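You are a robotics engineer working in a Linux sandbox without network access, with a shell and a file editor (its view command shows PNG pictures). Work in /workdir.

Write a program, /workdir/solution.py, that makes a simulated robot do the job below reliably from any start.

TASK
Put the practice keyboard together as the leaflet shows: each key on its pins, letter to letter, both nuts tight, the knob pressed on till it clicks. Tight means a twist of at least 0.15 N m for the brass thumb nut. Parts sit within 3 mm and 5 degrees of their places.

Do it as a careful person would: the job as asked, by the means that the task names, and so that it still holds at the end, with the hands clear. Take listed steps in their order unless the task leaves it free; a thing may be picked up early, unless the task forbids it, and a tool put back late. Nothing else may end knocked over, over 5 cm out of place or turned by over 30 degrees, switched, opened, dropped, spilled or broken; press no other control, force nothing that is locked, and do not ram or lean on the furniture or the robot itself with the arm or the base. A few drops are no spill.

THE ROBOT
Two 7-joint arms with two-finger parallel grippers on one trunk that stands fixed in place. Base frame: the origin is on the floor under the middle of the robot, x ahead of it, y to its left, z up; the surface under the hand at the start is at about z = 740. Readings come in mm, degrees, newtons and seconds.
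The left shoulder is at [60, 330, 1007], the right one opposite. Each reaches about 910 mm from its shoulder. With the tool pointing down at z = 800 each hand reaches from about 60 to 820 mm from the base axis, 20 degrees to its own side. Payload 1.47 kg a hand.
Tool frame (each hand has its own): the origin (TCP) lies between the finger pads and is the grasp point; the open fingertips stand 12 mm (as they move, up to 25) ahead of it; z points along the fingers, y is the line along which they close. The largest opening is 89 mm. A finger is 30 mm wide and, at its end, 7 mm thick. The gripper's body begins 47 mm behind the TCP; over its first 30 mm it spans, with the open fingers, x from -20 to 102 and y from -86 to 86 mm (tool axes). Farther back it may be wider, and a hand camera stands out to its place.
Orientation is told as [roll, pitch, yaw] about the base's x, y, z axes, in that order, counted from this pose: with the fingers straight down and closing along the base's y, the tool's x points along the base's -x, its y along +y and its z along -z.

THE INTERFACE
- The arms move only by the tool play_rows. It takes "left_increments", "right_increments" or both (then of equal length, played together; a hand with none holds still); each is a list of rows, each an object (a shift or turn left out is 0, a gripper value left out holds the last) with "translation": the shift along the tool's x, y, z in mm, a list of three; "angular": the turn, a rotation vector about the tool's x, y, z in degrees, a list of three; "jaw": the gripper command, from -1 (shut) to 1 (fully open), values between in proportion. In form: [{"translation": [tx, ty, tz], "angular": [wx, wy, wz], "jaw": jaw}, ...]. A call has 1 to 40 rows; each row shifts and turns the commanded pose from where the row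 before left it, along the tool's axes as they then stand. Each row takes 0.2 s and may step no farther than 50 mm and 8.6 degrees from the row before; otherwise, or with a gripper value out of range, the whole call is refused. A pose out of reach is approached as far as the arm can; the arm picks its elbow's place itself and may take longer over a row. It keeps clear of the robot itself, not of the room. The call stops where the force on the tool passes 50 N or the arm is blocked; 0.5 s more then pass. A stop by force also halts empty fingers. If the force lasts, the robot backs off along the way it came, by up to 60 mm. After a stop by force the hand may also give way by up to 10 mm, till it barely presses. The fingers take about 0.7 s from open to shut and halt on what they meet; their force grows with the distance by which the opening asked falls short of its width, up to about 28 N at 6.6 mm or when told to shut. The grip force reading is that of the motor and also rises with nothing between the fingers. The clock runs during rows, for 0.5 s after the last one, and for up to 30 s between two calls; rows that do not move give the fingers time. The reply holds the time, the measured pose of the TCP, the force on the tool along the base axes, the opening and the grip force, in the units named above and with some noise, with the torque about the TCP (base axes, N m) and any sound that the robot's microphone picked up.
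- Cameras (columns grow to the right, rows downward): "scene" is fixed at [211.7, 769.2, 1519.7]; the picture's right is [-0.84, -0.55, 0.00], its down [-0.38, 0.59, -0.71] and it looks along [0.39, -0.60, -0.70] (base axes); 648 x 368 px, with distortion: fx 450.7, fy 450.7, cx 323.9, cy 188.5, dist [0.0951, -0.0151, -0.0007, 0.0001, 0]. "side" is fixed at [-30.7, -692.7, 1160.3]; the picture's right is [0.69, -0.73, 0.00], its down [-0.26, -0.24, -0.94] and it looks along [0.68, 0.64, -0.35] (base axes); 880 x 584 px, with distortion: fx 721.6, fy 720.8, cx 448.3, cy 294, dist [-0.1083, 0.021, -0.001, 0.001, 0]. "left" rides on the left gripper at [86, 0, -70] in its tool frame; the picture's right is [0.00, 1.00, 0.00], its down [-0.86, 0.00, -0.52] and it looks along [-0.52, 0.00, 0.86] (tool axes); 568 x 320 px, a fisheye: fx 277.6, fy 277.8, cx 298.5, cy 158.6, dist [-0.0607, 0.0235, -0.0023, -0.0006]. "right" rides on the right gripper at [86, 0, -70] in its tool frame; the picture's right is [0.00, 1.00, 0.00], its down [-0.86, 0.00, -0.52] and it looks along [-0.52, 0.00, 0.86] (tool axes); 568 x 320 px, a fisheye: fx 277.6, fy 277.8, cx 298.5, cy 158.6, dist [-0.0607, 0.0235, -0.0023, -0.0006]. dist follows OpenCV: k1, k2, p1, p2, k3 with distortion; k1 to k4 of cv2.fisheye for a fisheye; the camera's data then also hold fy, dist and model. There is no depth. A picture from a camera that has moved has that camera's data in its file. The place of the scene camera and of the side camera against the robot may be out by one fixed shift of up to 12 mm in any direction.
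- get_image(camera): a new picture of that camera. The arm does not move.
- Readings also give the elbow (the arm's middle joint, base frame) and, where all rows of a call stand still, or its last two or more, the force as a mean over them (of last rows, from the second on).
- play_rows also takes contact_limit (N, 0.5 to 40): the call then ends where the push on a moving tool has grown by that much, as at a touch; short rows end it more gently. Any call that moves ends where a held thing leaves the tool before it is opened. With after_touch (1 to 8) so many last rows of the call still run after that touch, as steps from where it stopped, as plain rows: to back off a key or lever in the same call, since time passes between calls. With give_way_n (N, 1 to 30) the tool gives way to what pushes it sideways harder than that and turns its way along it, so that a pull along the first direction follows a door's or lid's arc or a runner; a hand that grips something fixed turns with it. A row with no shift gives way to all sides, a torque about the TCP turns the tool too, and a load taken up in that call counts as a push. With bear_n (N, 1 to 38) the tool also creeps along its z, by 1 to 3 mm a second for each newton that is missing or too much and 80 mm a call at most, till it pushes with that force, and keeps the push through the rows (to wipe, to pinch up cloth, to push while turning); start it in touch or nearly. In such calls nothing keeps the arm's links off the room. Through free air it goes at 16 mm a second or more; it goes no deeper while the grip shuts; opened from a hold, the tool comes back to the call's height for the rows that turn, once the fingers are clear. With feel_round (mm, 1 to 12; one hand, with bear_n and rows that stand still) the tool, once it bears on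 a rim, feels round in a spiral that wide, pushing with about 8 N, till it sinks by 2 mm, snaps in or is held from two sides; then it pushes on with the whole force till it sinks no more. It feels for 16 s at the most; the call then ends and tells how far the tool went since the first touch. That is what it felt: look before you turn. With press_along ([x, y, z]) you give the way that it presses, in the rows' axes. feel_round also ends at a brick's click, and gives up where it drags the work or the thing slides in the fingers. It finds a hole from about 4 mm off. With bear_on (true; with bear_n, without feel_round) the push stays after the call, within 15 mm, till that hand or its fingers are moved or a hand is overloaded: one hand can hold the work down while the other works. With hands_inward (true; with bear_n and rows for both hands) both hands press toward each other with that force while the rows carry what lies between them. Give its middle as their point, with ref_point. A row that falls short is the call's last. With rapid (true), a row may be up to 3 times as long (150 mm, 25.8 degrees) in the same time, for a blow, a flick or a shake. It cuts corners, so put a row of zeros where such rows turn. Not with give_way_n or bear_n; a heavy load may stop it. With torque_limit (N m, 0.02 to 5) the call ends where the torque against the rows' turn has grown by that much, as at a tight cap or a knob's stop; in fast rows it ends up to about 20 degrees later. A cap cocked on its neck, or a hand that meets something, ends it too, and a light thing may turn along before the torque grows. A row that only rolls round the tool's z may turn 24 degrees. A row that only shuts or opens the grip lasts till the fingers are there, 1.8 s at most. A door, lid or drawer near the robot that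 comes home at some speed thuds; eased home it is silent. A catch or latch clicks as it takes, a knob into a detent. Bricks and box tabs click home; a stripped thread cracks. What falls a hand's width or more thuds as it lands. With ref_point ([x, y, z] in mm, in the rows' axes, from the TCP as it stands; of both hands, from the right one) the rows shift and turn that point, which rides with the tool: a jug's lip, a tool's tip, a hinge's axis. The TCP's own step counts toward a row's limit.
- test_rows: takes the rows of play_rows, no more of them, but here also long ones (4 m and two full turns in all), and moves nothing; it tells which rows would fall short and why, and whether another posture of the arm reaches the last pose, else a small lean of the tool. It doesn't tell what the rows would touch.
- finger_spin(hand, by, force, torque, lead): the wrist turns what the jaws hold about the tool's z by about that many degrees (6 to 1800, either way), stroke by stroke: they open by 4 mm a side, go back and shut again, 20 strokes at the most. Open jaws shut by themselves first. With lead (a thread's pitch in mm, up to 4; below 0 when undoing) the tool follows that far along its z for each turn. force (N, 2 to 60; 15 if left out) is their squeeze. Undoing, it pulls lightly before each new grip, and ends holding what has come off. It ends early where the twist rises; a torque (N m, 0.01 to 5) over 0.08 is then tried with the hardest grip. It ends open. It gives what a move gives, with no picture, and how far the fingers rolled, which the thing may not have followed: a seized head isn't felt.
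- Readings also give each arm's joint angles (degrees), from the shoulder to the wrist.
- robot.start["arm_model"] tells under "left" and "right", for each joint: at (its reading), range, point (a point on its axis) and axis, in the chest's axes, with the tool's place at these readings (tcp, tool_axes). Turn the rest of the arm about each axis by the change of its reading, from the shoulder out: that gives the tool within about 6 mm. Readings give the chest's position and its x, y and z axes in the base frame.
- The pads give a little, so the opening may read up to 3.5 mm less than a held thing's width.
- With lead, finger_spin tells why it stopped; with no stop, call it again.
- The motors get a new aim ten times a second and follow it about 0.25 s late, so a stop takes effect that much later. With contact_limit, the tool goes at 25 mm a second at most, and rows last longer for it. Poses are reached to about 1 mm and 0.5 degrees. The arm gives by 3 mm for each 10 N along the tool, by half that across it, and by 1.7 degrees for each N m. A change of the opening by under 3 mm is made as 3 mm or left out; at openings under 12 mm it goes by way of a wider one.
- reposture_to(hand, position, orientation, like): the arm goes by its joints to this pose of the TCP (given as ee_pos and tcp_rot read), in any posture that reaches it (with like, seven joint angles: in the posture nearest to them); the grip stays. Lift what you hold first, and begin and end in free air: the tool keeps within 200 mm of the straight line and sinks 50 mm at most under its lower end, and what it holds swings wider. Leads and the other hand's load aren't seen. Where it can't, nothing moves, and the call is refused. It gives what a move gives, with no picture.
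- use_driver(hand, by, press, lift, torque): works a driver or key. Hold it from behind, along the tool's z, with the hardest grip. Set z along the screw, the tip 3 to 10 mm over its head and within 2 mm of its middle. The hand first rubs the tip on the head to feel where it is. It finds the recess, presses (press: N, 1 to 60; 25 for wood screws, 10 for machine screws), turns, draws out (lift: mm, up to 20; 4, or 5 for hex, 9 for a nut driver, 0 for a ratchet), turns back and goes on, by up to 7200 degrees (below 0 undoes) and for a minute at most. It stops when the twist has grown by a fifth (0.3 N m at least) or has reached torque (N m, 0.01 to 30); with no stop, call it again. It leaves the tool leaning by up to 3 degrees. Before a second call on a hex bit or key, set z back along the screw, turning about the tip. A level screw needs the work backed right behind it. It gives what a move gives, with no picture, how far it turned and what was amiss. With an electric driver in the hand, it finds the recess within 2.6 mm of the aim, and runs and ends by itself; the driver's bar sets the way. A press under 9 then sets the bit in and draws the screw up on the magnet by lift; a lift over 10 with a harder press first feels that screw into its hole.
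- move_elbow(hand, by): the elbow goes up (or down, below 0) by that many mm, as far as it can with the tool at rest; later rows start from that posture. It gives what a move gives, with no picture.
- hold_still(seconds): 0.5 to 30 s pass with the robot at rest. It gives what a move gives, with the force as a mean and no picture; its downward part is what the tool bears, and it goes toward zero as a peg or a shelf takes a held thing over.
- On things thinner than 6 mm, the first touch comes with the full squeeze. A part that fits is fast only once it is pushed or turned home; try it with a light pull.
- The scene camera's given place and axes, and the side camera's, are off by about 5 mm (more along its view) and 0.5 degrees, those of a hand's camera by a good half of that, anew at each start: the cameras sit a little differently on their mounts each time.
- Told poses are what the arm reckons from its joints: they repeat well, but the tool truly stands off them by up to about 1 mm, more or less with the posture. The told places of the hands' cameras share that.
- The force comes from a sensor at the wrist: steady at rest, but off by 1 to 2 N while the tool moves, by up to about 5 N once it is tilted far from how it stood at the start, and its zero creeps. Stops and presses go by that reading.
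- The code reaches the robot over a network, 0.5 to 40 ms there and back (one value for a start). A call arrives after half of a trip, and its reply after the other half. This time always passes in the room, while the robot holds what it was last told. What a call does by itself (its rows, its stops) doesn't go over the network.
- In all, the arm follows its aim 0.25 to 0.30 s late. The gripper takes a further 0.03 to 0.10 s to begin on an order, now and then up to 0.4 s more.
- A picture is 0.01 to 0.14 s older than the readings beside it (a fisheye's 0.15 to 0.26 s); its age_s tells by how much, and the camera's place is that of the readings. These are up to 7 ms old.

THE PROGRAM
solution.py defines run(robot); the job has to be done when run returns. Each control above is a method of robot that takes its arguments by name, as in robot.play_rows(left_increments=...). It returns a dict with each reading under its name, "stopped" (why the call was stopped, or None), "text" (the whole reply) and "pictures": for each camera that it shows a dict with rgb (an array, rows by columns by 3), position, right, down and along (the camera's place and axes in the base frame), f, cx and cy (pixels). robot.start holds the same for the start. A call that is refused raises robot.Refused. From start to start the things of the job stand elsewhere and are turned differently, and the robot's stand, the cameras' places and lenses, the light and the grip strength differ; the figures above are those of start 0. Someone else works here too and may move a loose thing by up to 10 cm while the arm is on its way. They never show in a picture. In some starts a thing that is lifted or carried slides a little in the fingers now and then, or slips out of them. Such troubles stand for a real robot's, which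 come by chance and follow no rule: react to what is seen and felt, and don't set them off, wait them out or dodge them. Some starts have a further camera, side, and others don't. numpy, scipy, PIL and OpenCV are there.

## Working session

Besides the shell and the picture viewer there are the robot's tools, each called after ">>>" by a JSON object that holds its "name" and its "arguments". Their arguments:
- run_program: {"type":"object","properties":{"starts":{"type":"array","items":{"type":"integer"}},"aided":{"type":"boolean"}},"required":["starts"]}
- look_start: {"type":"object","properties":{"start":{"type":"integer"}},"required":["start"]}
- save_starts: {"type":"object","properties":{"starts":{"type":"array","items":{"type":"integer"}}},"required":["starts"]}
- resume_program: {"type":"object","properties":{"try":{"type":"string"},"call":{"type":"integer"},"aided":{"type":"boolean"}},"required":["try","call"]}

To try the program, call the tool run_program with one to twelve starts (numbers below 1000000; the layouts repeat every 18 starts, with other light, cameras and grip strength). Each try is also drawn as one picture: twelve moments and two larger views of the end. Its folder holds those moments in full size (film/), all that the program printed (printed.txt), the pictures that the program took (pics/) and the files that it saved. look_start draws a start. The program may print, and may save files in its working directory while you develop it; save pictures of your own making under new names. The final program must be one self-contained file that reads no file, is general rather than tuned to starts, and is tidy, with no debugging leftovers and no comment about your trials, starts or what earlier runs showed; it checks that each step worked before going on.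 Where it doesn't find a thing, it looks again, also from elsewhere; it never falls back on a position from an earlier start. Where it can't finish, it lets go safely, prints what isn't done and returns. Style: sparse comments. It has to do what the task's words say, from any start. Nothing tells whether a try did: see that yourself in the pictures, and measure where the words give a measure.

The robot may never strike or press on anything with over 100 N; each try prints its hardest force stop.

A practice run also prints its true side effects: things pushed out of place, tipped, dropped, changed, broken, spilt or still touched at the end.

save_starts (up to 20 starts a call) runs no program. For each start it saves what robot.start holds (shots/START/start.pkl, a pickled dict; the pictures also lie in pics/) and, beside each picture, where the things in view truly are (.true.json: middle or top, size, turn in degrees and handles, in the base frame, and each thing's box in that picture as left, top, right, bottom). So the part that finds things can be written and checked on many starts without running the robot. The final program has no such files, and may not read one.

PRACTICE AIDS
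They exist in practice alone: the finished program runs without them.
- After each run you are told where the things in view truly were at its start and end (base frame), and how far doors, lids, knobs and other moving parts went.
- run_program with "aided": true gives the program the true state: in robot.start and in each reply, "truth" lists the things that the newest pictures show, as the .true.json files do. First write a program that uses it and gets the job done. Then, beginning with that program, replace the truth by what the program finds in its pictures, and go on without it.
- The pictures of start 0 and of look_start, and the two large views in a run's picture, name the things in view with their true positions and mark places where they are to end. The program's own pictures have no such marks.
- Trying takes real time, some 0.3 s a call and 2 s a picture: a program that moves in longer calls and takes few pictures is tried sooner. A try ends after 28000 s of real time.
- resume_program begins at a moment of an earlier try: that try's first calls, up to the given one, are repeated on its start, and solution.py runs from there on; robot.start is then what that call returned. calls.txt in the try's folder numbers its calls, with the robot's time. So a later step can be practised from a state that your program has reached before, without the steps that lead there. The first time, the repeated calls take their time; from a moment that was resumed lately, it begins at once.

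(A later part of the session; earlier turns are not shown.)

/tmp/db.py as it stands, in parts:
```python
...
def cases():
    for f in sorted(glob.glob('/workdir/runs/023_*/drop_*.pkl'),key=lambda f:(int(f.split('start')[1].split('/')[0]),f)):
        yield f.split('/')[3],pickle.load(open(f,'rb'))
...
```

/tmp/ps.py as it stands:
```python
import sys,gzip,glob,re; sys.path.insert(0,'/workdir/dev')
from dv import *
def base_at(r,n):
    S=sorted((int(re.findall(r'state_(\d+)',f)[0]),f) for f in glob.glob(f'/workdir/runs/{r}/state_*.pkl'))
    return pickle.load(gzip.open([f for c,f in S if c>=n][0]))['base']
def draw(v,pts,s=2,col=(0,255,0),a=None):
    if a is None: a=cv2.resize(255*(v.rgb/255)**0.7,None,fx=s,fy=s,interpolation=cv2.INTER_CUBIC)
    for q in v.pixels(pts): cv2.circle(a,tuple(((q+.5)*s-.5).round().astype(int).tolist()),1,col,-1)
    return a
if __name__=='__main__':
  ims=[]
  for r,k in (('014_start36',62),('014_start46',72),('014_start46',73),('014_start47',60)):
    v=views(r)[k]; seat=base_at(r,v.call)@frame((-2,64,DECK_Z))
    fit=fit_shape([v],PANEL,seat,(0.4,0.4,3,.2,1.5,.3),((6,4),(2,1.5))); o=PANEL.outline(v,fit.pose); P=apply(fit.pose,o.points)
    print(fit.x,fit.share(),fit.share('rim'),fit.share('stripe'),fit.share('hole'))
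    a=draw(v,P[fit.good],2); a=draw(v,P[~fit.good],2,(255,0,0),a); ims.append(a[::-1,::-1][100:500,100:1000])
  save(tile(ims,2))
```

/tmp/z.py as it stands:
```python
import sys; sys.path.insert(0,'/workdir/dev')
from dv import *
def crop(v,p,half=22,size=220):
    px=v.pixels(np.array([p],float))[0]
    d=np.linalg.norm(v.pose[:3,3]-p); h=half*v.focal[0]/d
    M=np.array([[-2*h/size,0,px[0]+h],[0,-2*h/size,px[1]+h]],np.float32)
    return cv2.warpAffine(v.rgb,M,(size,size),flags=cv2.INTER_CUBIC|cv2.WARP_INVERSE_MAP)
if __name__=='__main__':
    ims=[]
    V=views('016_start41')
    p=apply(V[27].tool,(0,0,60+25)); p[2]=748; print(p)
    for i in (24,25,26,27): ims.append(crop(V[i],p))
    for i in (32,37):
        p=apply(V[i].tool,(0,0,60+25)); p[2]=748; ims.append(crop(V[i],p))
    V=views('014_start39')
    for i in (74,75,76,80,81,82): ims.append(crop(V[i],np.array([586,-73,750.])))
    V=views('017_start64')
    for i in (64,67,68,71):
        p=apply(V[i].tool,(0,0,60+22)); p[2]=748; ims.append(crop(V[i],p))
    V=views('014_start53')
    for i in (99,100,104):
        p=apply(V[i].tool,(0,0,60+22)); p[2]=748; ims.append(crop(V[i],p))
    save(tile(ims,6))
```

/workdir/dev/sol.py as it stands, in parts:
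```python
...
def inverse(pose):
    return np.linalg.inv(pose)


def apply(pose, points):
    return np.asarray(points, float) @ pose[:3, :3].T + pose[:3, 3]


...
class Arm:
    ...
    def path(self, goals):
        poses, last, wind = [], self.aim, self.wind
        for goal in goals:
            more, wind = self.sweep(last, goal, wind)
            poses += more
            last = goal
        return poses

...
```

```bash
cd /workdir/dev; sed -n 1,380p p5_job.py
```

```text
# ---------------------------------------------------------------- the job

STEPS = ([(BLACK_KEY, [(SLOT_X[slot], 0, SEAT_Z) for slot in BLACK_SLOTS])]
         + [(shape, [(LOW_C_X + index * PITCH, 0, SEAT_Z)]) for index, shape in enumerate(WHITE_KEYS)]
         + [(PANEL, [(*np.mean(STUDS, 0), DECK_Z)]), (NUT, [(*stud, DECK_Z + 12) for stud in STUDS]), (KNOB, [(*SHAFT, DECK_Z)])])
SWEEPS = {"left": ((-50, -190), (-80, 170), (-330, 250), (-380, 110), (-370, -30), (-340, -170)),
          "right": ((290, 250), (320, 110), (320, -30), (280, -170))}
TWIST = 0.22
SLIDE = 6.0

# Offsets from a seat (x, y, yaw) that are tried in turn till a part goes down.
KEY_TRIES = ((0, -0.25, 0), (0, -0.9, 0), (0.8, -0.3, 0), (-0.8, -0.3, 0), (0, 0.6, 0), (0, -0.3, 0.7), (0, -0.3, -0.7), (0, -1.8, 0))
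PANEL_TRIES = ((0, 0, 0), (1.1, 0, 0), (-1.1, 0, 0), (0, 1, 0), (0, -1, 0), (0, 0, 0.45), (0, 0, -0.45), (2.3, 0, 0), (-2.3, 0, 0))
ROUND_TRIES = ((0, 0, 0), *circle((0, 0, 0), 1.6, 5), *circle((0, 0, 0), 3.2, 9))


class Job:
    def __init__(self, robot):
        self.arms = [Arm(robot, "left"), Arm(robot, "right")]
        self.arm, self.base, self.held, self.focus = self.arms[0], None, None, None
        self.loose, self.fitted = [], []
        self.room = np.full(Chart.size, 99.0)

    # -- moving about

    @property
    def hub(self):
        return self.base[:2, 3] - (110, 0)

    def relief(self, without=None):
        return Relief([Part(BASE, self.base)] + [part for part in self.fitted + self.loose if part is not without], self.room)

    def other(self, arm):
        return self.arms[arm is self.arms[0]]

    def arm_for(self, place):
        return self.other(self.arm) if place[1] * self.arm.side < -120 else self.arm

    def park(self, arm):
        if not arm.parked:
            self.arm = arm
            if self.base is None:
                arm.move(raised(arm.aim, max(0, 1120 - arm.aim[2, 3]) * (abs(arm.aim[1, 3]) > 380)), arm.home)
            else:
                self.travel(arm.home)
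            arm.parked = True

    def use(self, arm):
        self.park(self.other(arm))
        self.arm, arm.parked = arm, False
        return arm

    def travel(self, goal, opening=None):
        """Goes up, across and down to a pose by the way that keeps best clear of everything."""
        arm, part = self.arm, self.held
        points = hand_points(max(opening or 0, arm.opening))
        if part:
            points = np.vstack([points, apply(inverse(part.hold), part.shape.edges.points[::2] - SLIDE * UP)])
        relief, routes = self.relief(), []
        for height, pulls in itertools.product((20, 44, 68, 90, 130), ((0, 0), (0.4, 0), (0, 0.4), (0.4, 0.4), (0.9, 0.9))):
            ends = [raised(pose, max(0, TABLE + height - apply(pose, points)[:, 2].min())) for pose in (arm.aim, goal)]
            inner = [tool(pose[:3, 3] + (*(pull * (self.hub - pose[:2, 3])), 0), split(pose)[0], split(pose)[1] * (1 - pull))
                     for pose, pull in zip(ends, pulls) if pull]
            across = [arm.within_reach(pose, 4) for pose in [ends[0]] + inner + [ends[1]]]
            poses = arm.path(across)
            risen = np.array(poses[len(arm.path(across[:1])) - 1:])
            swept = carry(risen, points)
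            crowding = relief.crowding(np.concatenate([swept[:1], *np.linspace(swept[1:], swept[:-1], 4, endpoint=False)]))
            faults = (300 * (np.abs(arm.winding(risen) - 180) > 176).any() + 20 * max(0, 8 - arm.bend(risen).min())
                      + 60 * max(0, TABLE + 14 - swept[..., 2].min()))
            routes.append((crowding.max() + crowding.sum() / 50 + faults + len(poses) / 2 + height / 10, across))
        cost, across = min(routes, key=lambda route: route[0])
        if cost > 100: log('travel', arm.name, round(cost), len(across), goal[:3, 3])  #dev
        goals = [arm.aim] + across + [goal]
        goals = [b for a, b in zip(goals, goals[1:]) if not np.allclose(a, b, atol=1e-3)]
        arm.move(*goals or [goal], opening=opening)
        arm.lift_elbow()

    # -- looking

    def set_up(self):
        """Calibrates each hand's camera on the base and looks the table over."""
        views, self.loose = [], []
        for arm in self.arms:
            self.use(arm)
            views += [self.calibrate()] + self.sweep()
        chart = self.take_stock(views)
        self.room = room_on(chart.bare, chart.cover, self.loose + [Part(BASE, self.base)])
        if self.missing():
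            views += self.sweep_all((50, -70), 35)
            self.loose = []
            self.take_stock(views)

    def calibrate(self):
        arm = self.arm
        for x, y in ((570, 90), (620, 150), (520, 0), (620, -100), (520, 280)):
            arm.move(arm.eye_on((x, y, TABLE + FLOOR_Z), 290, 0), opening=89)
            views = [arm.look()]
            fits = [locate_base(views[0])]
            if fits[0] is None:
                continue
            for back, distance, yaw, pitch in ((-60, 165, 0, -5), (-70, 220, 90, 0)):
                arm.move(arm.eye_on(apply(fits[0].pose, (22, back, FLOOR_Z)), distance, yaw * arm.side, pitch))
                views.append(arm.look())
                fits.append(locate_base(views[-1]))
            if all(fits):
                fit = calibrate(views, fits)
                log('cal', fit.x[:10], fit.pose[:3, 3], round(yaw_of(fit.pose), 2), round(fit.share(), 2))  #dev
                if fit.share() > 0.7:
                    arm.mount, self.base = fit.mount, fit.pose
                    views[0].pose = nudged(views[0].told, arm.mount)
                    return views[0]
        raise Trouble("the keyboard's base was not found")

    def survey(self, target, yaw=0, distance=305):
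        """Looks at a place on the table, or as near to it as the arm can safely go."""
        arm, relief = self.arm, self.relief()
        for pull in np.linspace(0, 0.6, 7):
            goal = arm.eye_on((*(target[:2] + pull * (self.hub - target[:2])), TABLE), distance, yaw * arm.side, 6)
            if relief.crowding(apply(goal, hand_points(89))) < 150 and not arm.shuns(goal):
                break
        try:
            self.travel(goal, None if self.held else 89)
        except Trouble:
            if self.held:
                raise
            log('survey cut short', arm.pose[:3, 3])  #dev
            self.free_hand()
        return arm.look()

    def sweep(self, shift=(0, 0), yaw=0):
        return [self.survey(apply(self.base, (x + shift[0], y + shift[1], 0)), yaw) for x, y in SWEEPS[self.arm.name]]

    def sweep_all(self, shift=(0, 0), yaw=0):
        views = []
        for arm in sorted(self.arms, key=lambda arm: arm.parked):
            self.use(arm)
            views += self.sweep(shift, yaw)
        return views

    def stock(self):
        return {shape: len(places) - count_of(shape, self.fitted) for shape, places in STEPS}

    def missing(self):
        lacks = {shape: count - count_of(shape, self.loose) for shape, count in self.stock().items()}
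        return {shape: count for shape, count in lacks.items() if count > 0}

    def take_stock(self, views, fallen=False, refuted=()):
        """Brings the list of loose parts up to date; fallen ones may have tumbled or landed on the keyboard."""
        for v in views: dump(v)  #dev
        chart, base = Chart(views), Part(BASE, self.base)
        kept = self.loose = [part for part in self.loose if still_there(views, part)]
        wanted, taken = self.missing(), [base, *kept, *refuted]
        chart.clear_off([base, *kept])
        guesses = guess_parts(views, chart, set(wanted))
        if fallen:
            sure = [part for part in choose_parts(guesses, wanted, taken) if part.merit > 0.75]
            chart.clear_off(sure)
            lacking = [shape for shape in wanted if wanted[shape] > count_of(shape, sure)]
            guesses += [part for shape in lacking if shape in TUMBLED for part in guess_tumbled(views, chart, shape)]
            if {NUT, KNOB} & set(lacking):
                guesses += strays_on(base, self.fitted, views)
            log('guesses', *[f'{p.shape.name}/{p.shape.angle}{p.centre[:2].round()}{p.merit:.2f}' for p in guesses if p.merit > .4])  #dev
        self.loose = kept + choose_parts(guesses, wanted, taken)
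        log('parts', len(views), *[f'{p.shape.name}{p.shape.angle or ""}{p.centre[:2].round()}{p.merit:.2f}' for p in self.loose], 'MISSING' * bool(self.missing()), *[s.name for s in self.missing()])  #dev
        return chart

    def search(self, shape):
        """Looks round where things went wrong, and then everywhere, till all parts of this shape are found."""
        if self.focus is not None:
            self.use(self.arm_for(self.focus))
            self.review(shape, [self.survey(self.focus + (ahead, 0, 0), yaw) for ahead, yaw in ((70, 0), (-70, 0), (-30, 60))])
        for shift, yaw in (((0, 0), 0), ((50, -70), 35)):
            if shape in self.missing():
                self.review(shape, self.sweep_all(shift, yaw))
        self.focus = None

    def review(self, shape, views):
        """Takes stock anew and inspects what has turned up, if it is doubtful or may be of this shape."""
        refuted = []
        for _ in range(3):
            known = self.loose
            self.take_stock(views, True, refuted)
            fresh = [part for part in self.loose if part not in known and part.on_table
                     and (part.shape.upright is shape or is_round(shape) and is_round(part.shape) or part.merit < 0.75)]
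            wrong = [part for part in fresh if part in self.loose and not self.inspect(part)]
            if not wrong:
                return
            refuted += wrong

    def inspect(self, part):
        """Looks at a part from three sides to learn how it lies; strikes it off the list if it is not there."""
        arm, shape = self.use(self.arm_for(part.centre)), part.shape.upright
        goals = np.array([arm.eye_on(part.centre, 190, yaw_of(part.pose) + yaw, most=345) for yaw in (0, 180, 90, 270)])
        free = (self.relief().crowding(carry(goals, hand_points(89))) < 30) & (goals[:, 2, 2] < -0.75) & (arm.bend(goals) > 10)
        views = []
        for goal in sorted(goals[free][:3], key=lambda goal: turning(arm, goal, arm.aim)):
            self.travel(goal, 89)
            views.append(arm.look())
        views = views or [self.survey(part.centre, yaw, 250) for yaw in (0, 70)]
        seen = best_way(views, ways_of(shape), *part.centre[:2], yaw_of(part.pose))
        if is_round(shape):
            rival = best_way(views, ways_of(KNOB if shape is NUT else NUT), *part.centre[:2], 0)
            if rival.merit > seen.merit + 0.15 and self.stock()[rival.shape.upright]:
                seen = rival
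                self.loose = [other for other in self.loose if other is part or not is_round(other.shape)]
        log('inspect', shape.name, part.shape.angle, '->', seen.shape.angle, len(views), round(seen.merit, 2), seen.centre, round(yaw_of(seen.pose)))  #dev
        if seen.merit < 0.5:
            self.loose.remove(part)
            return False
        part.shape, part.pose, part.merit = seen.shape, seen.pose, seen.merit
        return True

    def landmarks(self, view, base):
        """The marks on the base and on what is fitted to it, as far as they are in plain sight."""
        outline = base_outline(True)
        for part in self.fitted:
            outline.join(part.shape.marks.only(np.isin(part.shape.marks.tags, ("dot", "stripe"))), part.place)
        points = apply(base, outline.points)
        hidden = Part(WALLS, base).hides(view, points)
        for part in self.fitted:
            hidden |= Part(part.shape, base @ frame(part.place)).hides(view, points)
        if self.held:
            hidden |= Part(self.held.shape, view.tool @ inverse(self.held.hold)).hides(view, points)
        return outline.only(~hidden)

    def sight_base(self, view, guess=None):
        """Brings the base's pose up to date from a picture; tells whether the base was there."""
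        guess = self.base if guess is None else guess
        marks = self.landmarks(view, guess)
        choices = [(marks.only(marks.tags != "stripe"), 0.4)] + [(marks, 0.001)] * ("stripe" in marks.tags)
        for (marks, lift), reaches in itertools.product(choices, ((4, 3, 2, 1.5), (12, 8, 5, 3, 2, 1.5))):
            fit = fit_pose([view], marks, guess, (3, 3, lift, 0.01, 0.01, 1), reaches)
            log('base', fit.x, fit.count('dot'), fit.count('slot'), fit.count('stripe'), round(fit.share(), 2), fit.doubt[[0, 1, 5]])  #dev
            if fit.count() > 40 and fit.share() > 0.6 and fit.doubt[5] < 0.1:
                self.base = flat(*fit.pose[:2, 3], TABLE, yaw_of(fit.pose))
                for part in self.fitted:
                    part.pose = self.base @ frame(part.place)
                return True
        return False

    def find_base(self):
        for yaw in (0, 40, 80):
            view = self.survey(apply(self.base, (0, -50, 0)), yaw, 270)
            if self.sight_base(view) or (guess := spot_base(view)) is not None and self.sight_base(view, guess):
                return
        raise Trouble("the keyboard's base was not found")

    def sight_held(self, view):
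        """Corrects the held part's side and yaw from a picture; it may have slid down in the fingers."""
        part = self.held
        spread = ((0.4, 0.4, 3, 0.3, 0.5, 0.4) if part.shape is PANEL else (0.4, 0.5, 3, 0.1, 0.1, 0.01) if is_round(part.shape)
                  else (0.4, 0.4, 3, 0.5, 0.3, 0.4))
        fit = max((fit_shape([view], part.shape, raised(view.tool @ inverse(part.hold), -slide), spread, ((6, 4), (2, 1.5)))
                   for slide in (0, SLIDE / 2, SLIDE)), key=Fit.count)
        change = difference(part.hold, inverse(fit.pose) @ view.tool)
        log('held', change, fit.count(), round(fit.share(), 2), 'dot', fit.count('dot'), self.arm.opening)  #dev
        if fit.share() < 0.3:
            raise Trouble(f"the {part.shape.name} has shifted in the fingers")
        part.hold = nudged(part.hold, change * (0, 0.6, 0, 0, 0, 0.7))

    def sits(self, view, shape, seat):
        """Whether a picture shows a part of this shape on its seat."""
        if shape is BLACK_KEY:
            top, floor, felt = (hue_of(view.sample(view.pixels(apply(seat, points)))) for points in (
                box((-2.5, 2.5), np.linspace(-18, 34, 10), (27,)), box((-8, 0, 8), (-68, -36), (-2,)), box((-8, 0, 8), (-57, -47), (0,))))
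            floor, felt = np.median(floor, 0), np.median(felt, 0)
            apart = np.minimum(*(np.linalg.norm(top - hue, axis=1) for hue in (floor, felt))) / np.linalg.norm(floor - felt)
            log('seated black', np.percentile(apart, (20, 50)))  #dev
            return np.percentile(apart, 30) > 0.16
        tilt = (0.01, 0.01) if is_round(shape) else (0.2, 1.5) if shape is PANEL else (2, 0.3)
        fit = fit_shape([view], shape, seat, (0.4, 0.4, 3, *tilt, 0.3), ((6, 4), (2, 1.5)))
        apart = np.linalg.norm(apply(fit.pose, shape.corners) - apply(seat, shape.corners), axis=1).max()
        log('seated', shape.name, fit.x, round(apart, 1), fit.count(), round(fit.share(), 2), 'dot', fit.count('dot'))  #dev
        share, gap = (0.35, 5) if shape is PANEL else (0.5, 3.5)
        return fit.share() > share and apart < gap and (shape not in WHITE_KEYS or fit.share("dot") > 0.4)

    # -- taking and laying down

    def take(self, part, grip):
        arm, shape = self.use(grip.arm), part.shape
        self.focus = part.centre
        self.travel(arm.within_reach(backed(part.pose @ grip.before, 60)), max(60, grip.opening))
        view = arm.look()
        seen = refound(view, shape, part.pose)
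        other = refound(view, KNOB if shape is NUT else NUT, part.pose).merit if shape in (NUT, KNOB) else 0
        log('take', shape.name, shape.angle, round(seen.merit, 2), round(other, 2), difference(part.pose, seen.pose))  #dev
        if seen.merit < max(0.45, other - 0.25):
            self.loose.remove(part)
            raise Trouble(f"the {shape.name} is not where it was")
        moved = difference(part.pose @ grip.before, seen.pose @ grip.before)
        part.pose = seen.pose
        if not within(moved, 25, 15):
            self.focus = None
            raise Trouble(f"the {shape.name} lies another way")
        goal = part.pose @ grip.before
        points = apply(goal, hand_points(grip.opening))
        clear = (self.relief().highest(points) - points[:, 2]).clip(apply(part.pose, shape.corners)[:, 2].max() - points[:, 2]).max()
        clear = 6 - clear / goal[2, 2]
        arm.move(backed(goal, clear + 20), opening=grip.opening)
        arm.grip(grip.opening)
        arm.move(backed(goal, clear))
        self.loose.remove(part)
        left = arm.touch(goal, 4, 4)
        if left > 3 or not within(difference(goal, arm.pose), 4, 2) or abs(arm.grip(0) - grip.width) > 2.5:
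            log('missed', left, arm.opening)  #dev
            for each in self.arms:
                each.balked.append((goal[:2, 3], 12))
            arm.grip(grip.opening)
            arm.move(backed(arm.aim, clear))
            raise Trouble(f"the fingers missed the {shape.name}")
        log('gripped', left, arm.opening, difference(goal, arm.pose))  #dev
        part.hold, part.width = nudged(grip.after, difference(goal, arm.pose) * (1, 0, 1, 0, 1, 0)), arm.opening
        self.held = part
        arm.follow([raised(arm.aim, 12)], 6)
        self.check_grip()

    def holding(self):
        if self.arm.opening > 5 and self.arm.read("finger_force") < 8:
            self.arm.rest()
        return self.arm.opening > 5 and self.arm.read("finger_force") > 8

    def check_grip(self):
        if not self.holding() or abs(self.arm.opening - self.held.width) > 3.5:
            raise Trouble(f"the {self.held.shape.name} slipped")

    def let_go(self, gap):
        self.arm.grip(self.arm.opening + gap)
        self.held = None

    def lay(self, spot):
        arm, part = self.arm, self.held
        goal = spot @ part.hold
        self.focus = spot[:3, 3]
        self.travel(raised(goal, 16))
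        left = arm.touch(raised(goal, -3), 2, 2)
        log('laid', left, arm.opening)  #dev
        if not self.holding():
            raise Trouble(f"the {part.shape.name} slipped")
        self.let_go(14)
        part.pose = spot
        self.loose.append(part)
        arm.move(backed(arm.aim, 40))

    def fetch(self, part, seats, attempt):
        grip, spot = plan_fetching(self.arms, part, seats, self.relief(part))
        if grip is None or grip.cost > min(Relief.CLASH, 400 * (1 + attempt)):
            return self.drag(part)
        log('fetch', part.shape.name, grip.arm.name, round(grip.cost), grip.before[:3, 3], split(grip.before), spot[:3, 3], round(yaw_of(spot)))  #dev
        self.take(part, grip)
        self.lay(spot)

    def drag(self, part):
        cost, arm, start, shift = plan_dragging(self.arms, part, self.relief(part))
        log('drag', part.shape.name, arm.name, round(cost), start[:3, 3], shift)  #dev
        self.focus = part.centre
        if cost > Relief.CLASH:
            raise Trouble(f"the {part.shape.name} cannot be taken where it lies")
        self.use(arm)
        self.travel(raised(start, 30), 0)
        arm.touch(raised(start, -3), 3, 3)
        if arm.pose[2, 3] < start[2, 3] + 4:
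            arm.bear(arm.rows([shifted(arm.aim, shift)], 4), 5)
        log('dragged', arm.pose[:3, 3] - start[:3, 3], arm.load)  #dev
        arm.move(raised(arm.aim, 30))
        self.loose.remove(part)
        self.search(part.shape)

    def put_aside(self):
        part = self.held
        part.pose = self.arm.aim @ inverse(part.hold)
        grip = Grip(self.arm, part.hold, part.hold, part.width, part.width + 14, 0)
        self.lay(plan_staging(self.arms, part, grip, self.seats(part.shape), self.relief())[1])

    # -- righting what has tumbled

    def tip_over(self):
        """Lays a held nut or knob down a quarter turn nearer to upright."""
```

```bash
cd /workdir/dev; sed -n 380,730p p5_job.py; cat harness.py; cat mk.sh
```

```text
        """Lays a held nut or knob down a quarter turn nearer to upright."""
        part = self.held
        shape = part.shape.upright if part.shape.angle == 90 else TUMBLED[part.shape.upright][0]
        part.hold = frame(shape.middle + 2 * UP, turn([0, TIP_TO - TIP_FROM, 0])) @ shifted(part.hold, -part.shape.middle)
        part.shape = shape
        self.put_aside()
        if not self.inspect(part):
            self.search(shape.upright)

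    def hand_over(self):
        """Passes a held key to the other hand, which takes it from its top side and lays it down."""
        giver, taker, part = self.arm, self.other(self.arm), self.held
        hold, width = fitting_hold(part.shape.upright)
        hold = backed(hold, -2)
        self.travel(waiting_pose(giver.side))
        giver.move(offering_pose(part.shape, giver.side) @ part.hold)
        goal = giver.aim @ inverse(part.hold) @ part.shape.roll @ hold
        taker.parked = False
        taker.move(waiting_pose(taker.side), backed(goal, 40), opening=width + 24)
        giver.rest()
        self.check_grip()
        left = taker.touch(goal, 4, 4)
        if left > 3 or abs(taker.grip(0) - width) > 2.5:
            log('missed', left, taker.opening)  #dev
            raise Trouble(f"the other hand missed the {part.shape.name}")
        log('handed', giver.name, giver.opening, taker.opening, taker.load, taker.error())  #dev
        self.arm, part.shape, part.hold, part.width = taker, part.shape.upright, hold, taker.opening
        self.dismiss(giver)
        taker.rest()
        self.check_grip()
        self.put_aside()

    def dismiss(self, arm):
        """Takes one hand away from where the two have met."""
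        arm.rest()
        arm.resync()
        arm.grip(arm.opening + 20)
        arm.move(backed(arm.aim, 45), waiting_pose(arm.side), arm.home)
        arm.lift_elbow()
        arm.parked = True

    # -- fitting

    def free_places(self, shape):
        return [place for place in dict(STEPS)[shape] if all(part.place != place for part in self.fitted)]

    def seats(self, shape):
        """The poses that a part is to be brought to next."""
        if shape.angle:
            return [waiting_pose(side) @ inverse(fitting_hold(shape)[0]) for side in (1, -1)
                    if is_round(shape) or offering_pose(shape, side)[2, 2] > -0.3]
        seats = [seat for place in self.free_places(shape) for seat in twins(shape, self.base @ frame(place))]
        return [seat for seat in seats if abs(wrap(yaw_of(seat))) < 35] if is_round(shape) else seats

    def pick(self, shape):
        """Takes a part of this shape for its next step, fetching it nearer first if need be; tells its seat."""
        for attempt in range(4):
            seats = self.seats(shape)
            plans = [(part, *plan_fitting(self.arms, part, seats, self.relief(part))) for part in self.loose if part.shape is shape]
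            if not plans:
                raise Trouble(f"no {shape.name} was found")
            part, grip, pose, seat = min(plans, key=lambda plan: plan[1].cost)
            log('plan', shape.name, shape.angle, part.centre, grip.arm.name, round(grip.cost), grip.opening)  #dev
            if grip.cost < 150 * (1 + attempt):
                part.pose = pose
                self.take(part, grip)
                return seat
            self.fetch(part, seats, attempt)
        raise Trouble(f"the {shape.name} could not be brought within reach")

    def fit(self, shape):
        """Fits one part of this shape."""
        for part, place in itertools.product(self.loose, self.free_places(shape)):
            if is_round(shape) and is_round(part.shape) and math.dist(part.centre[:2], apply(self.base, place)[:2]) < 8:
                self.loose.remove(part)
                return self.finish(shape, place)
        for _ in range(4):
            ways = [part.shape for part in self.loose if part.shape.upright is shape]
            if ways and shape not in ways:
                self.pick(min(ways, key=lambda way: abs(way.angle)))
                (self.tip_over if is_round(shape) else self.hand_over)()
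        seat = self.pick(shape)
        local = inverse(self.base) @ seat
        place = min(self.free_places(shape), key=lambda place: math.dist(place, local[:3, 3]))
        {PANEL: self.fit_panel, NUT: self.fit_nut, KNOB: self.fit_knob}.get(shape, self.fit_key)(local)
        self.note(shape, place)

    def note(self, shape, place):
        part = Part(shape, self.base @ frame(place))
        part.place = place
        self.fitted.append(part)

    def finish(self, shape, place):
        """Goes on with a nut or the knob that already stands on its post."""
        hold = fitting_hold(shape)[0]
        options = itertools.product(self.arms, (flat(*place, 90 + yaw) for yaw in (-30, 0, 30)))
        arm, local = min(options, key=lambda option: strain(option[0], self.base @ option[1] @ hold) + 20 * option[0].parked)
        self.use(arm)
        self.travel(raised(self.base @ local @ hold, 45), 40)
        view = arm.look()
        self.sight_base(view)
        self.focus = apply(self.base, place)
        if max(rated([view], shape, raised(self.base @ local, height)).merit for height in (1, 5)) < 0.45:
            raise Trouble(f"the {shape.name} is not where it was")
        if shape is NUT:
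            arm.settle(raised(self.base @ local @ hold, 26))
            if arm.touch(raised(arm.aim, -22), 3, 3) > 3:
                arm.follow([raised(arm.aim, 25)])
                raise Trouble("the fingers missed the nut")
            self.tighten(local)
        else:
            self.click_on(local, self.base @ local)
        self.note(shape, place)

    def hover(self, local, offset):
        """Brings the held part near its seat and looks at both; tells the seat's pose."""
        part = self.held
        self.travel(self.base @ shifted(local, offset) @ part.hold)
        view = self.arm.look()
        self.check_grip()
        if part.shape is not BLACK_KEY:
            self.sight_held(view)
        if not self.sight_base(view):
            self.find_base()
            self.travel(self.base @ shifted(local, offset) @ part.hold)
            view = self.arm.look()
        self.focus = apply(self.base, local[:3, 3])
        return self.base @ local

    def descend(self, goal, height):
        """Comes straight down to a pose from this height; tells how far above it something was in the way."""
        arm = self.arm
        arm.settle(raised(goal, height))
        stopped = arm.touch(raised(arm.aim, goal[2, 3] - arm.pose[2, 3]), 3, 2)
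        log('down', round(arm.pose[2, 3] - goal[2, 3], 1), difference(goal, arm.pose), arm.load)  #dev
        self.check_grip()
        return arm.pose[2, 3] - goal[2, 3] if stopped else 0.0

    def lower(self, seat, height, enough, tries, drop=None):
        """Lowers the held part to a pose, or by a drop below any earlier stop; it follows a sideways push or tries offsets."""
        arm, calm = self.arm, self.arm.load
        for x, y, yaw in tries:
            goal = seat @ flat(x, y, 0, yaw) @ self.held.hold
            for _ in range(3):
                left = self.descend(goal, height)
                if left < enough:
                    return
                if drop:
                    enough = max(enough, left - drop)
                load, height = arm.load - calm, left + 3
                arm.follow([raised(arm.aim, 3)])
                push = np.linalg.norm(load[:2])
                if push < 1.5:
                    break
                goal = frame(goal[:3, 3] + (*(0.7 * load[:2] / push), 0), turn([0, 0, np.clip(load[5], -0.3, 0.3)]) @ goal[:3, :3])
        raise Trouble(f"the {self.held.shape.name} did not go down")

    def press(self, top, force):
        """Pushes on a point from above with the shut fingers; tells how far above it they stopped."""
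        arm = self.arm
        goal = frame(top + tip_length(0) * UP, arm.aim[:3, :3])
        arm.move(raised(goal, 18), opening=0)
        arm.touch(raised(goal, -2), 3, 2)
        if force > 3:
            arm.touch(raised(arm.aim, -force / 2), force, 1)
        log('pressed', force, arm.clicked, difference(goal, arm.pose), arm.load)  #dev
        arm.move(raised(goal, 18))

    def seen_in_place(self, shape, local, pose=None):
        """Looks, from a second side if need be, whether a part sits on its seat."""
        arm = self.arm
        arm.move(raised(arm.aim, 20))
        for yaw in (0, 35):
            if pose is None or yaw:
                pose = arm.eye_on(apply(self.base @ local, shape.middle * (1, 1, 0)), 230 if shape is PANEL else 190, yaw * arm.side)
            self.travel(pose, 80)
            view = arm.look()
            self.sight_base(view)
            if self.sits(view, shape, self.base @ local):
                return True
            log('NOT SEATED')  #dev
        return False

    def confirm(self, shape, local, pose, spots):
        """Checks a part that was let go over its pins; if it has stuck, presses it down lightly at these spots."""
        above = raised(self.arm.aim, 45)
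        if not self.seen_in_place(shape, local, pose):
            for spot in spots:
                self.travel(frame(apply(self.base @ local, spot) + 60 * UP, above[:3, :3]))
                self.press(apply(self.base @ local, spot), 3)
            if not self.seen_in_place(shape, local):
                raise Trouble(f"the {shape.name} is not on its pins")

    def fit_key(self, local):
        shape = self.held.shape
        if shape is BLACK_KEY:
            self.lower(raised(self.hover(local, (0, -26, 32)), -0.5), 26, 7, KEY_TRIES)
            self.let_go(7)
            self.confirm(shape, local, shifted(self.arm.aim, (-30, 0, 50)), [(0, 10, 27)])
        else:
            self.lower(raised(self.hover(local, (0, 0, 36)), 8.5), 26, 4, KEY_TRIES)
            self.let_go(7)
            self.confirm(shape, local, raised(self.arm.aim, 50), [(0, -46, KEY_TOP)])

    def fit_panel(self, local):
        seat = self.hover(local, (0, -30, 34))
        self.arm.move(raised(seat, 34) @ self.held.hold)
        self.lower(raised(seat, 8), 21, 4, PANEL_TRIES)
        self.let_go(10)
        self.confirm(PANEL, local, self.arm.eye_on(apply(self.base, (0, 10, DECK_Z)), 230, 0, 5), [(x, 0, 12) for x in (0, -90, 90)])

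    def fit_nut(self, local):
        """Turns the nut on its stud under a light push till a light pull shows that the thread has taken."""
        arm, height = self.arm, 17
        seat = self.hover(local, (0, 0, 27))
        seat = seat @ flat(0, 0, 0, max(0, 150 - arm.wind) * (arm.side > 0))
        for offset in ROUND_TRIES:
            goal = shifted(seat, offset) @ self.held.hold
            height = self.descend(goal, height) + 5
            arm.bear([{"angular": [0, 0, 15]}] * 8, 4)
            log('borne', arm.pose[2, 3] - goal[2, 3], arm.load)  #dev
            arm.follow([raised(arm.aim, 1.5)])
            if arm.touch(raised(arm.aim, 7), 4.5, 1.2):
                log('caught', arm.pose[2, 3] - goal[2, 3], arm.load)  #dev
                self.held, slide = None, arm.pose[2, 3] - goal[2, 3] - 5
                if slide > 2:
                    arm.grip(32)
                    arm.touch(raised(arm.aim, -slide), 3, 2)
                return self.tighten(local)
            log('free', arm.pose[2, 3] - goal[2, 3], arm.load)  #dev
        raise Trouble("the nut did not take its thread")

    def tighten(self, local):
        arm = self.arm
        goal = self.base @ local @ fitting_hold(NUT)[0]  #dev
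        for _ in range(4):
            stopped = arm.call("finger_spin", hand=arm.name, by=1800, force=15, torque=TWIST, lead=0.8)
            arm.resync()
            log('spun', difference(goal, arm.pose), arm.opening, stopped, arm.reply['text'].partition('fingers rolled')[2].split()[:4])  #dev
            if stopped:
                break
        arm.grip(36)
        if not (self.seen_in_place(NUT, local) and "rose to the torque" in (stopped or "")):
            raise Trouble("the nut did not come tight")

    def fit_knob(self, local):
        arm = self.arm
        seat = self.hover(local, (0, 0, 28))
        arm.clicked = False
        goal = seat @ self.held.hold
        left = self.descend(goal, 17)
        if left > 6.4:
            arm.follow([raised(arm.aim, 7)])
            top = self.descend(goal @ frame((0, 6, 0)), left + 7)
            arm.follow([raised(arm.aim, 3)])
            self.lower(seat, top + 3, top - 1.4, ROUND_TRIES, 1.4)
        arm.touch(raised(arm.aim, -8), 10, 1.5)
        log('pushed', arm.clicked, difference(seat @ self.held.hold, arm.pose), arm.load)  #dev
        self.let_go(10)
        arm.move(raised(arm.aim, 30))
        self.click_on(local, seat)

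    def click_on(self, local, seat):
        arm = self.arm
        for force in (20, 32, 40):
            if not arm.clicked:
                self.press(apply(seat, (0, 0, KNOB.high[2])), force)
        if not (self.seen_in_place(KNOB, local) and arm.clicked):
            raise Trouble("the knob did not click on")

    # -- the whole

    def free_hand(self):
        arm = self.arm
        if not self.other(arm).parked:
            self.dismiss(self.other(arm))
        arm.rest()
        arm.resync()
        if self.held and self.holding() and not arm.touch(raised(arm.aim, 20 * (arm.aim[2, 3] < TABLE + 120) + 1), 6, 2):
            arm.unflip()
            arm.unwind()
            return self.put_aside()
        if self.held:
            self.held, self.focus = None, arm.pose[:3, 3]
            arm.grip(arm.opening + 10)
        arm.touch(raised(arm.aim, max(1, TABLE + 120 - arm.aim[2, 3])), 8, 5)
        arm.rest()
        arm.resync()
        arm.unflip()
        arm.unwind()

    def begin(self):
        for _ in range(2):
            try:
                return self.set_up()
            except Trouble:
                self.free_hand()
        self.set_up()

    def assemble(self):
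        for shape, _ in STEPS:
            if skipped(self, shape): continue  #dev
            setbacks, recovered = 0, True
            while self.free_places(shape):
                try:
                    if not recovered:
                        self.free_hand()
                        self.search(shape)
                        recovered = True
                        checkpoint(self)  #dev
                    if _NOW[0] > LIMIT: return  #dev
                    self.fit(shape)
                    checkpoint(self)  #dev
                except Trouble as trouble:
                    log('TROUBLE', trouble, self.arm.pose[:3, 3])  #dev
                    checkpoint(self)  #dev
                    setbacks, recovered = setbacks + 1, False
                    if setbacks > 8:
                        raise

    def withdraw(self):
        """Lays down what is held and takes both hands clear."""
        for _ in range(3):
            with contextlib.suppress(Trouble):
                if self.held or self.arm.pose[2, 3] < TABLE + 100:
                    self.free_hand()
                for arm in sorted(self.arms, key=lambda arm: arm is not self.arm):
                    self.park(arm)
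                return


def run(robot):
    job = Job(robot)
    try:
        if not restore(job):  #dev
            job.begin()
        checkpoint(job)  #dev
        job.assemble()
    except Trouble as trouble:
        print("Stopped:", trouble)
    job.withdraw()
    left = [f"{count} x {shape.name}" for shape, count in job.stock().items() if count]
    print("Not fitted: " + ", ".join(left) if left else "The keyboard is together.")


# ---------------------------------------------------------------- development harness
import pickle as _pk, time as _tm
_LOG = open('log.txt', 'w')
_VIEWS = []
_NOW = [0.0, 0]
def log(*a):
    np.set_printoptions(precision=2, suppress=True, linewidth=200)
    print(f'[{_NOW[1]} {_NOW[0]:.0f}]', *a, file=_LOG, flush=True)
class _Spy:
    def __init__(s, r):
        s._r = r; s.start = r.start; s.Refused = r.Refused; s._calls = open('mycalls.txt', 'w')
    def __getattr__(s, name):
        f = getattr(s._r, name)
        def call(**k):
            r = f(**k)
            _NOW[1] += 1; _NOW[0] = r.get('time', _NOW[0])
            h = k.get('hand') or ('left' if 'left_increments' in k else 'right' if 'right_increments' in k else None)
            opts = {a: (len(b) if a.endswith('increments') else b) for a, b in k.items()}
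            extra = ' | '.join(l for l in r['text'].split('\n') if not l.startswith(('time', 'left_', 'right_', 'chest', 'left joints', 'right joints')))
            rd = ' '.join(str(r.get(h + '_' + q)) for q in ('ee_pos', 'tcp_rot', 'ft_force', 'moment', 'gripper_width', 'finger_force', 'joint angles', 'elbow')) if h and name != 'test_rows' else ''
            print(_NOW[1], _NOW[0], name, opts, rd, extra, file=s._calls, flush=True)
            return r
        return call
def dump(v, name='survey.pkl'):
    d = dict(vars(v)); d['rgb'] = cv2.imencode('.png', v.rgb.astype(np.uint8))[1]; d['call'] = _NOW[1]
    d = {k: x for k, x in d.items() if k not in ('masks', 'classes', 'cold')}
    with open(name, 'ab') as f: _pk.dump(d, f)
_look = Arm.look
def _look2(self):
    v = _look(self)
    dump(v, 'views.pkl')
    _VIEWS.append(1); v.number = len(_VIEWS) - 1
    log('view', v.number, self.name)
    return v
Arm.look = _look2
SHAPES = {s.name: s for s in WHITE_KEYS + [BLACK_KEY, PANEL, NUT, KNOB, BASE]}
RESUME = None
LIMIT, SKIP = 1e9, ()
def skipped(job, shape): return shape.name in SKIP
def checkpoint(job):
    part = lambda p: {k: (v.name if k == 'shape' else v) for k, v in vars(p).items() if k != 'views'}
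    d = {k: v for k, v in vars(job).items() if k not in ('arms', 'loose', 'fitted', 'views', 'arm', 'held')}
    d['which'] = job.arms.index(job.arm)
    d['parts'] = [[part(p) for p in l] for l in (job.loose, job.fitted, [job.held] if job.held else [])]
    d['armstate'] = [{k: v for k, v in vars(a).items() if k not in ('robot', 'reply')} for a in job.arms]
    import gzip
    _pk.dump(d, gzip.open(f'state_{_NOW[1]}.pkl', 'wb')); log('checkpoint', _NOW[1])
def restore(job):
    if not RESUME: return False
    import gzip
    d = _pk.load(gzip.open(f'/workdir/runs/{RESUME[0]}/state_{RESUME[1]}.pkl', 'rb')); _NOW[1] = RESUME[1]
    for a, st in zip(job.arms, d.pop('armstate')): vars(a).update(st)
    held = []
    for l, ps in zip((job.loose, job.fitted, held), d.pop('parts')):
        for st in ps:
            p = Part(SHAPES[st.pop('shape')], st['pose']); vars(p).update(st); l.append(p)
    job.arm = job.arms[d.pop('which')]; job.held = held[0] if held else None
    vars(job).update(d)
    return True
_run = run
def run(robot):
    t = _tm.time()
    try:
        _run(_Spy(robot))
    finally:
        log('real', _tm.time() - t, 'cpu', _tm.process_time())
# usage: sh mk.sh ['python line to append']
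cd /workdir/dev; cat p[0-9]*.py harness.py > ../solution.py
[ -n "$1" ] && echo "$1" >> ../solution.py
python3 -m py_compile ../solution.py; python3 -m pyflakes ../solution.py 2>/dev/null | head
```

```bash
cd /workdir/dev; cat /tmp/db.py; cat /tmp/tu.py; cat x_base.py; grep -h "down" ../runs/021_start*/log.txt | awk '{print $4}' | sort -n | uniq -c | awk '$2>3' | tr '\n' ';'
```

```text
import sys,time; sys.path.insert(0,'/tmp')
from tu import *
SH={s.name:s for s,_ in STEPS}
def cases():
    for f in sorted(glob.glob('/workdir/runs/023_*/drop_*.pkl'),key=lambda f:(int(f.split('start')[1].split('/')[0]),f)):
        yield f.split('/')[3],pickle.load(open(f,'rb'))
_V={}
def vs(r,c):
    if r not in _V: _V.clear(); _V[r]=views(r)
    return [_V[r][i] for i in c['views']]
if __name__=='__main__':
    last={r:c for r,c in cases()}
    ims=[]
    for r,c in last.items():
        v=vs(r,c)[0]; im=np.ascontiguousarray(up(v)[20:260,90:470]); cv2.putText(im,r[9:],(4,20),0,.7,(255,255,0),2); ims.append(im)
    save(tile(ims,3))
import sys,time; sys.path.insert(0,'/tmp')
from ps import *
from z import crop
def d(p): return f'{p.shape.name}/{p.shape.angle} {p.centre[:2].round()} y{yaw_of(p.pose):.0f} m{p.merit:.2f}'
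def overlay(v,p,half):
    size=280; c=p.centre; px=v.pixels(np.array([c],float))[0]; h=half*v.focal[0]/np.linalg.norm(v.pose[:3,3]-c)
    a=np.ascontiguousarray(crop(v,c,half,size))
    for q in v.pixels(apply(p.pose,p.shape.outline(v,p.pose).points)):
        cv2.circle(a,tuple(np.round((px+h-q)*size/2/h).astype(int).tolist()),1,(0,255,0),-1)
    return a
if __name__=='__main__':
  for s in (WHITE_KEYS[6],WHITE_KEYS[1],BLACK_KEY,PANEL,NUT,KNOB):
    for w in TUMBLED[s]: print(s.name,w.angle,w.low.round(1),w.high.round(1),turn_of(w.roll[:3,:3]),fitting_hold(w)[0][:3,3],round(fitting_hold(w)[1],1),[round(offering_pose(w,k)[2,2],1) for k in(1,-1)])
  ims=[]
  for r,ks,shape in (('017_start63',(52,53,54),WHITE_KEYS[6]),('017_start68',(26,27,28),BLACK_KEY),('016_start41',(24,25,26),NUT),('014_start39',(74,75,76),NUT)):
    V=[views(r)[k] for k in ks]; t=time.time(); ch=Chart(V); base=Part(BASE,base_at(r,V[0].call)); ch.clear_off(base)
    STOCK={s:len(p) for s,p in STEPS}; parts=choose_parts(find_parts(V,ch,STOCK,[]),STOCK,base)
    print(r,[d(p) for p in parts if p.shape is shape])
    for p in parts:
        if p.merit>.55: ch.clear_off(p)
    G=guess_tumbled(V,ch,shape); print('  ',[d(p) for p in G],round(time.time()-t,1))
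    if G:
        p=max(G,key=merit_of); print('  ',[d(polished(V,rated(V,w,lying(w,*p.centre[:2],yaw_of(p.pose))))) for w in TUMBLED[shape]])
        ims+=[overlay(v,p,22 if is_round(shape) else 90) for v in V]
  save(tile(ims,6))

_rng = np.random.default_rng()
def drop_over_base(self):
    arm, part = self.arm, self.held
    for _ in range(200):
        if part.shape is PANEL:
            spot = self.base @ flat(_rng.uniform(-30, 30), _rng.uniform(-20, 110), 0, _rng.uniform(-12, 12))
            if abs(wrap(yaw_of(spot) - yaw_of(arm.aim @ inverse(part.hold)))) > 90: spot = spot @ flat(0, 0, 0, 180)
        else:
            k = 0.85 if is_round(part.shape) else 1.05
            spot = self.base @ flat(k * _rng.uniform(-150, 150), k * _rng.uniform(-95, 70), 0, _rng.normal(0, 55)) @ frame(-part.shape.middle * (1, 1, 0))
        goal = raised(spot, _rng.uniform(72, 95)) @ part.hold
        if strain(arm, goal) < 10 and all(math.dist(goal[:2, 3], p) > 90 for p in _PLACES): break
    _PLACES.append(goal[:2, 3])
    way = turn([0, 0, _rng.uniform(0, 360)])[:, 0] * 25
    self.travel(arm.within_reach(shifted(goal, -way)))
    self.check_grip()
    rows = arm.rows([arm.within_reach(shifted(goal, way))], 17); rows[0]['jaw'] = jaw_for(min(89, part.width + 20))
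    arm.play(rows); arm.rest(); arm.resync()
    log('DROP', part.shape.name, apply(inverse(self.base) @ spot, part.shape.middle), round(yaw_of(inverse(self.base) @ spot)))
_PLACES = []
def _assemble(self):
    stage = int(_rng.choice([0, 2, 4, 4, 6, 8, 9, 10, 11, 12, 13, 13, 13, 14])); log('STAGE', stage)
    order = [s for s, p in STEPS for _ in p]
    def tried(f, shape):
        for _ in range(3):
            try: return f(shape)
            except Trouble as t: log('TROUBLE', t); self.free_hand(); self.search(shape)
    for shape in order[:stage]: tried(self.fit, shape)
    left = order[stage:]
    drops = [BLACK_KEY, WHITE_KEYS[_rng.integers(8)], BLACK_KEY, NUT] if stage < 5 else [left[0], left[1], KNOB] if stage < 12 else [left[0], NUT, PANEL] if stage == 12 else [PANEL, NUT, KNOB] if stage == 13 else [NUT, KNOB, NUT]
    for n, shape in enumerate(drops):
        if not count_of(shape, self.loose): continue
        tried(self.pick, shape)
        if not self.held: continue
        drop_over_base(self); self.held = None
        self.arm.move(raised(self.arm.aim, 30))
        self.use(self.arms[int(_rng.integers(2))] if abs(self.base[1, 3]) < 100 else self.arms[0])
        V = []
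        for y, yaw in ((-50, 0), (30, 0), (0, 75), (0, 150)):
            self.travel(self.arm.eye_on(apply(self.base, (0, y, 30)), 260, yaw * self.arm.side, 8, most=345), 89); V.append(self.arm.look())
        self.sight_base(V[0])
        _pk.dump(dict(name=shape.name, views=[v.number for v in V], base=self.base, fitted=[(p.shape.name, p.place) for p in self.fitted],
                      loose=[(p.shape.name, p.pose) for p in self.loose], truth=self.arm.robot.get_image(camera=self.arm.name).get('truth')), open(f'drop_{n}.pkl', 'wb'))
Job.assemble = _assemble
      1 3.2;      1 3.3;      1 3.4;      1 3.5;      1 4.0;      1 4.1;      1 4.7;      1 5.0;      1 5.1;      2 5.2;      4 5.5;      5 5.6;      4 5.7;      1 5.8;      1 5.9;      1 6.4;      1 6.5;      3 6.6;      1 6.9;      2 7.0;      2 7.1;      1 7.3;      1 7.5;      1 7.6;      1 8.4;      2 8.5;      1 9.1;      1 9.2;      1 10.0;      1 10.4;      1 10.6;      1 11.3;      1 11.5;      1 11.9;      1 12.6;      1 15.1;      1 16.0;
```

```bash
cd /workdir/dev; cat > /tmp/s1.py <<'E'
import sys; sys.path.insert(0,'/tmp')
from db import *
np.set_printoptions(precision=1,suppress=True,linewidth=200)
n=0
for r,c in cases():
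    inv=inverse(c['base'])
    print(r,c['name'],len(c['fitted']),len(c['loose']))
    if n==0: print(c['truth'][:2])
    n+=1
    for t in c['truth'] or []:
        p=t.get('middle') or t.get('centre') or t.get('top')
        q=apply(inv,p)
        if abs(q[0])<200 and abs(q[1])<150 and (t.get('tilt') or 0)>0.5 : print('    ',t['name'],q,{k:v for k,v in t.items() if k not in('name','middle','centre','box','size')})
E
python3 /tmp/s1.py 2>&1 | cut -c1-420 | head -120
```

```text
023_start0 B 11 5
[{'name': 'low c piano key', 'centre': [625.0, 98.0, 770.0], 'size': [23.0, 150.0, 16.0], 'yaw': -90.0, 'tilt': 0, 'foot_top_z': [762.0, 778.0]}, {'name': 'black piano key', 'centre': [650.0, 60.0, 775.0], 'size': [12.0, 101.0, 27.0], 'yaw': -90.0, 'tilt': 0, 'foot_top_z': [762.0, 789.0]}]
     note b piano key [ -66.6 -104.2   31. ] {'yaw': 180.0, 'tilt': 84, 'foot_top_z': [740.0, 801.0]}
023_start0 high C 11 4
     note b piano key [ -66.5 -104.2   31. ] {'yaw': 180.0, 'tilt': 84, 'foot_top_z': [740.0, 801.0]}
023_start0 knob 11 3
     note b piano key [ -67.1 -104.    31. ] {'yaw': 180.0, 'tilt': 84, 'foot_top_z': [740.0, 801.0]}
023_start1 A 10 6
     note a piano key [-117.8 -121.3    8. ] {'yaw': 171.0, 'tilt': 180, 'foot_top_z': [740.0, 756.0]}
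023_start1 B 10 5
     note a piano key [-117.4 -121.1    8. ] {'yaw': 171.0, 'tilt': 180, 'foot_top_z': [740.0, 756.0]}
023_start1 knob 10 4
     note a piano key [-117.4 -121.3    8. ] {'yaw': 171.0, 'tilt': 180, 'foot_top_z': [740.0, 756.0]}
023_start2 high C 12 4
023_start2 nut 12 3
023_start2 top panel 12 2
     top panel [28.  77.5 63. ] {'yaw': -97.0, 'tilt': 1, 'foot_top_z': [794.0, 812.0]}
023_start3 G 9 7
023_start3 A 9 6
     note a piano key [  53.7 -102.7   26. ] {'yaw': 0.0, 'tilt': 102, 'foot_top_z': [740.0, 791.0]}
023_start3 knob 9 5
     note a piano key [  53.8 -104.1   25. ] {'yaw': 2.0, 'tilt': 103, 'foot_top_z': [740.0, 790.0]}
023_start4 black key 4 12
     black piano key [ 64.1 -56.   36. ] {'yaw': 8.0, 'tilt': 79, 'foot_top_z': [760.0, 792.0]}
023_start4 A 4 11
     black piano key [ 62.7 -55.2  36. ] {'yaw': 8.0, 'tilt': 79, 'foot_top_z': [760.0, 792.0]}
     note a piano key [ 29.9 116.5  40. ] {'yaw': -98.0, 'tilt': 16, 'foot_top_z': [751.0, 809.0]}
023_start4 nut 4 10
     black piano key [ 62.8 -55.3  36. ] {'yaw': 8.0, 'tilt': 79, 'foot_top_z': [760.0, 792.0]}
     note a piano key [ 30.1 116.4  40. ] {'yaw': -98.0, 'tilt': 16, 'foot_top_z': [751.0, 809.0]}
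023_start5 A 10 6
023_start5 B 10 5
023_start5 knob 10 4
023_start6 B 11 5
023_start6 high C 11 4
023_start6 knob 11 3
023_start7 black key 0 16
     black piano key [170.9  46.6   6. ] {'yaw': 86.0, 'tilt': 90, 'foot_top_z': [740.0, 752.0]}
023_start7 low C 0 15
     low c piano key [-52.6  38.8  44. ] {'yaw': -57.0, 'tilt': 9, 'foot_top_z': [768.0, 800.0]}
     black piano key [169.3  46.4   6. ] {'yaw': 86.0, 'tilt': 90, 'foot_top_z': [740.0, 752.0]}
023_start7 black key 0 14
     low c piano key [-50.8  40.   44. ] {'yaw': -57.0, 'tilt': 9, 'foot_top_z': [768.0, 800.0]}
     black piano key [171.1  46.4   6. ] {'yaw': 86.0, 'tilt': 90, 'foot_top_z': [740.0, 752.0]}
023_start7 nut 0 13
     low c piano key [-52.6  38.8  44. ] {'yaw': -57.0, 'tilt': 9, 'foot_top_z': [768.0, 800.0]}
     black piano key [169.4  46.5   6. ] {'yaw': 86.0, 'tilt': 90, 'foot_top_z': [740.0, 752.0]}
     brass thumb nut [ 7.6  8.2 28. ] {'yaw': -158.0, 'tilt': 180, 'foot_top_z': [760.0, 776.0]}
023_start8 nut 14 2
023_start8 knob 14 1
023_start8 nut 14 0
023_start9 top panel 12 3
     note g piano key [ -61.4 -121.6   31. ] {'yaw': -110.0, 'tilt': 18, 'foot_top_z': [740.0, 802.0]}
     top panel [23.7 66.3 57. ] {'yaw': -91.0, 'tilt': 4, 'foot_top_z': [779.0, 815.0]}
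023_start9 nut 12 2
     note g piano key [ -61.5 -121.6   31. ] {'yaw': -110.0, 'tilt': 18, 'foot_top_z': [740.0, 802.0]}
     top panel [22.6 65.4 57. ] {'yaw': -91.0, 'tilt': 4, 'foot_top_z': [779.0, 815.0]}
     brass thumb nut [22.6 80.4 71. ] {'yaw': 66.0, 'tilt': 176, 'foot_top_z': [802.0, 820.0]}
023_start9 knob 12 1
     note g piano key [ -61.5 -121.5   31. ] {'yaw': -110.0, 'tilt': 18, 'foot_top_z': [740.0, 802.0]}
     top panel [22.6 65.4 57. ] {'yaw': -91.0, 'tilt': 4, 'foot_top_z': [779.0, 815.0]}
     brass thumb nut [22.6 80.4 71. ] {'yaw': 66.0, 'tilt': 176, 'foot_top_z': [802.0, 820.0]}
023_start10 A 10 6
     note a piano key [  92.6 -114.4   21. ] {'yaw': 180.0, 'tilt': 90, 'foot_top_z': [740.0, 783.0]}
023_start10 B 10 5
     note a piano key [  90.7 -120.8   21. ] {'yaw': -180.0, 'tilt': 90, 'foot_top_z': [740.0, 781.0]}
     note b piano key [-115.1    0.8   59. ] {'yaw': -50.0, 'tilt': 11, 'foot_top_z': [778.0, 820.0]}
023_start10 knob 10 4
     note a piano key [  90.7 -121.    21. ] {'yaw': 180.0, 'tilt': 90, 'foot_top_z': [740.0, 781.0]}
     note b piano key [-115.1    0.6   59. ] {'yaw': -50.0, 'tilt': 10, 'foot_top_z': [778.0, 820.0]}
023_start11 top panel 13 3
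023_start11 nut 13 2
023_start11 knob 13 1
```

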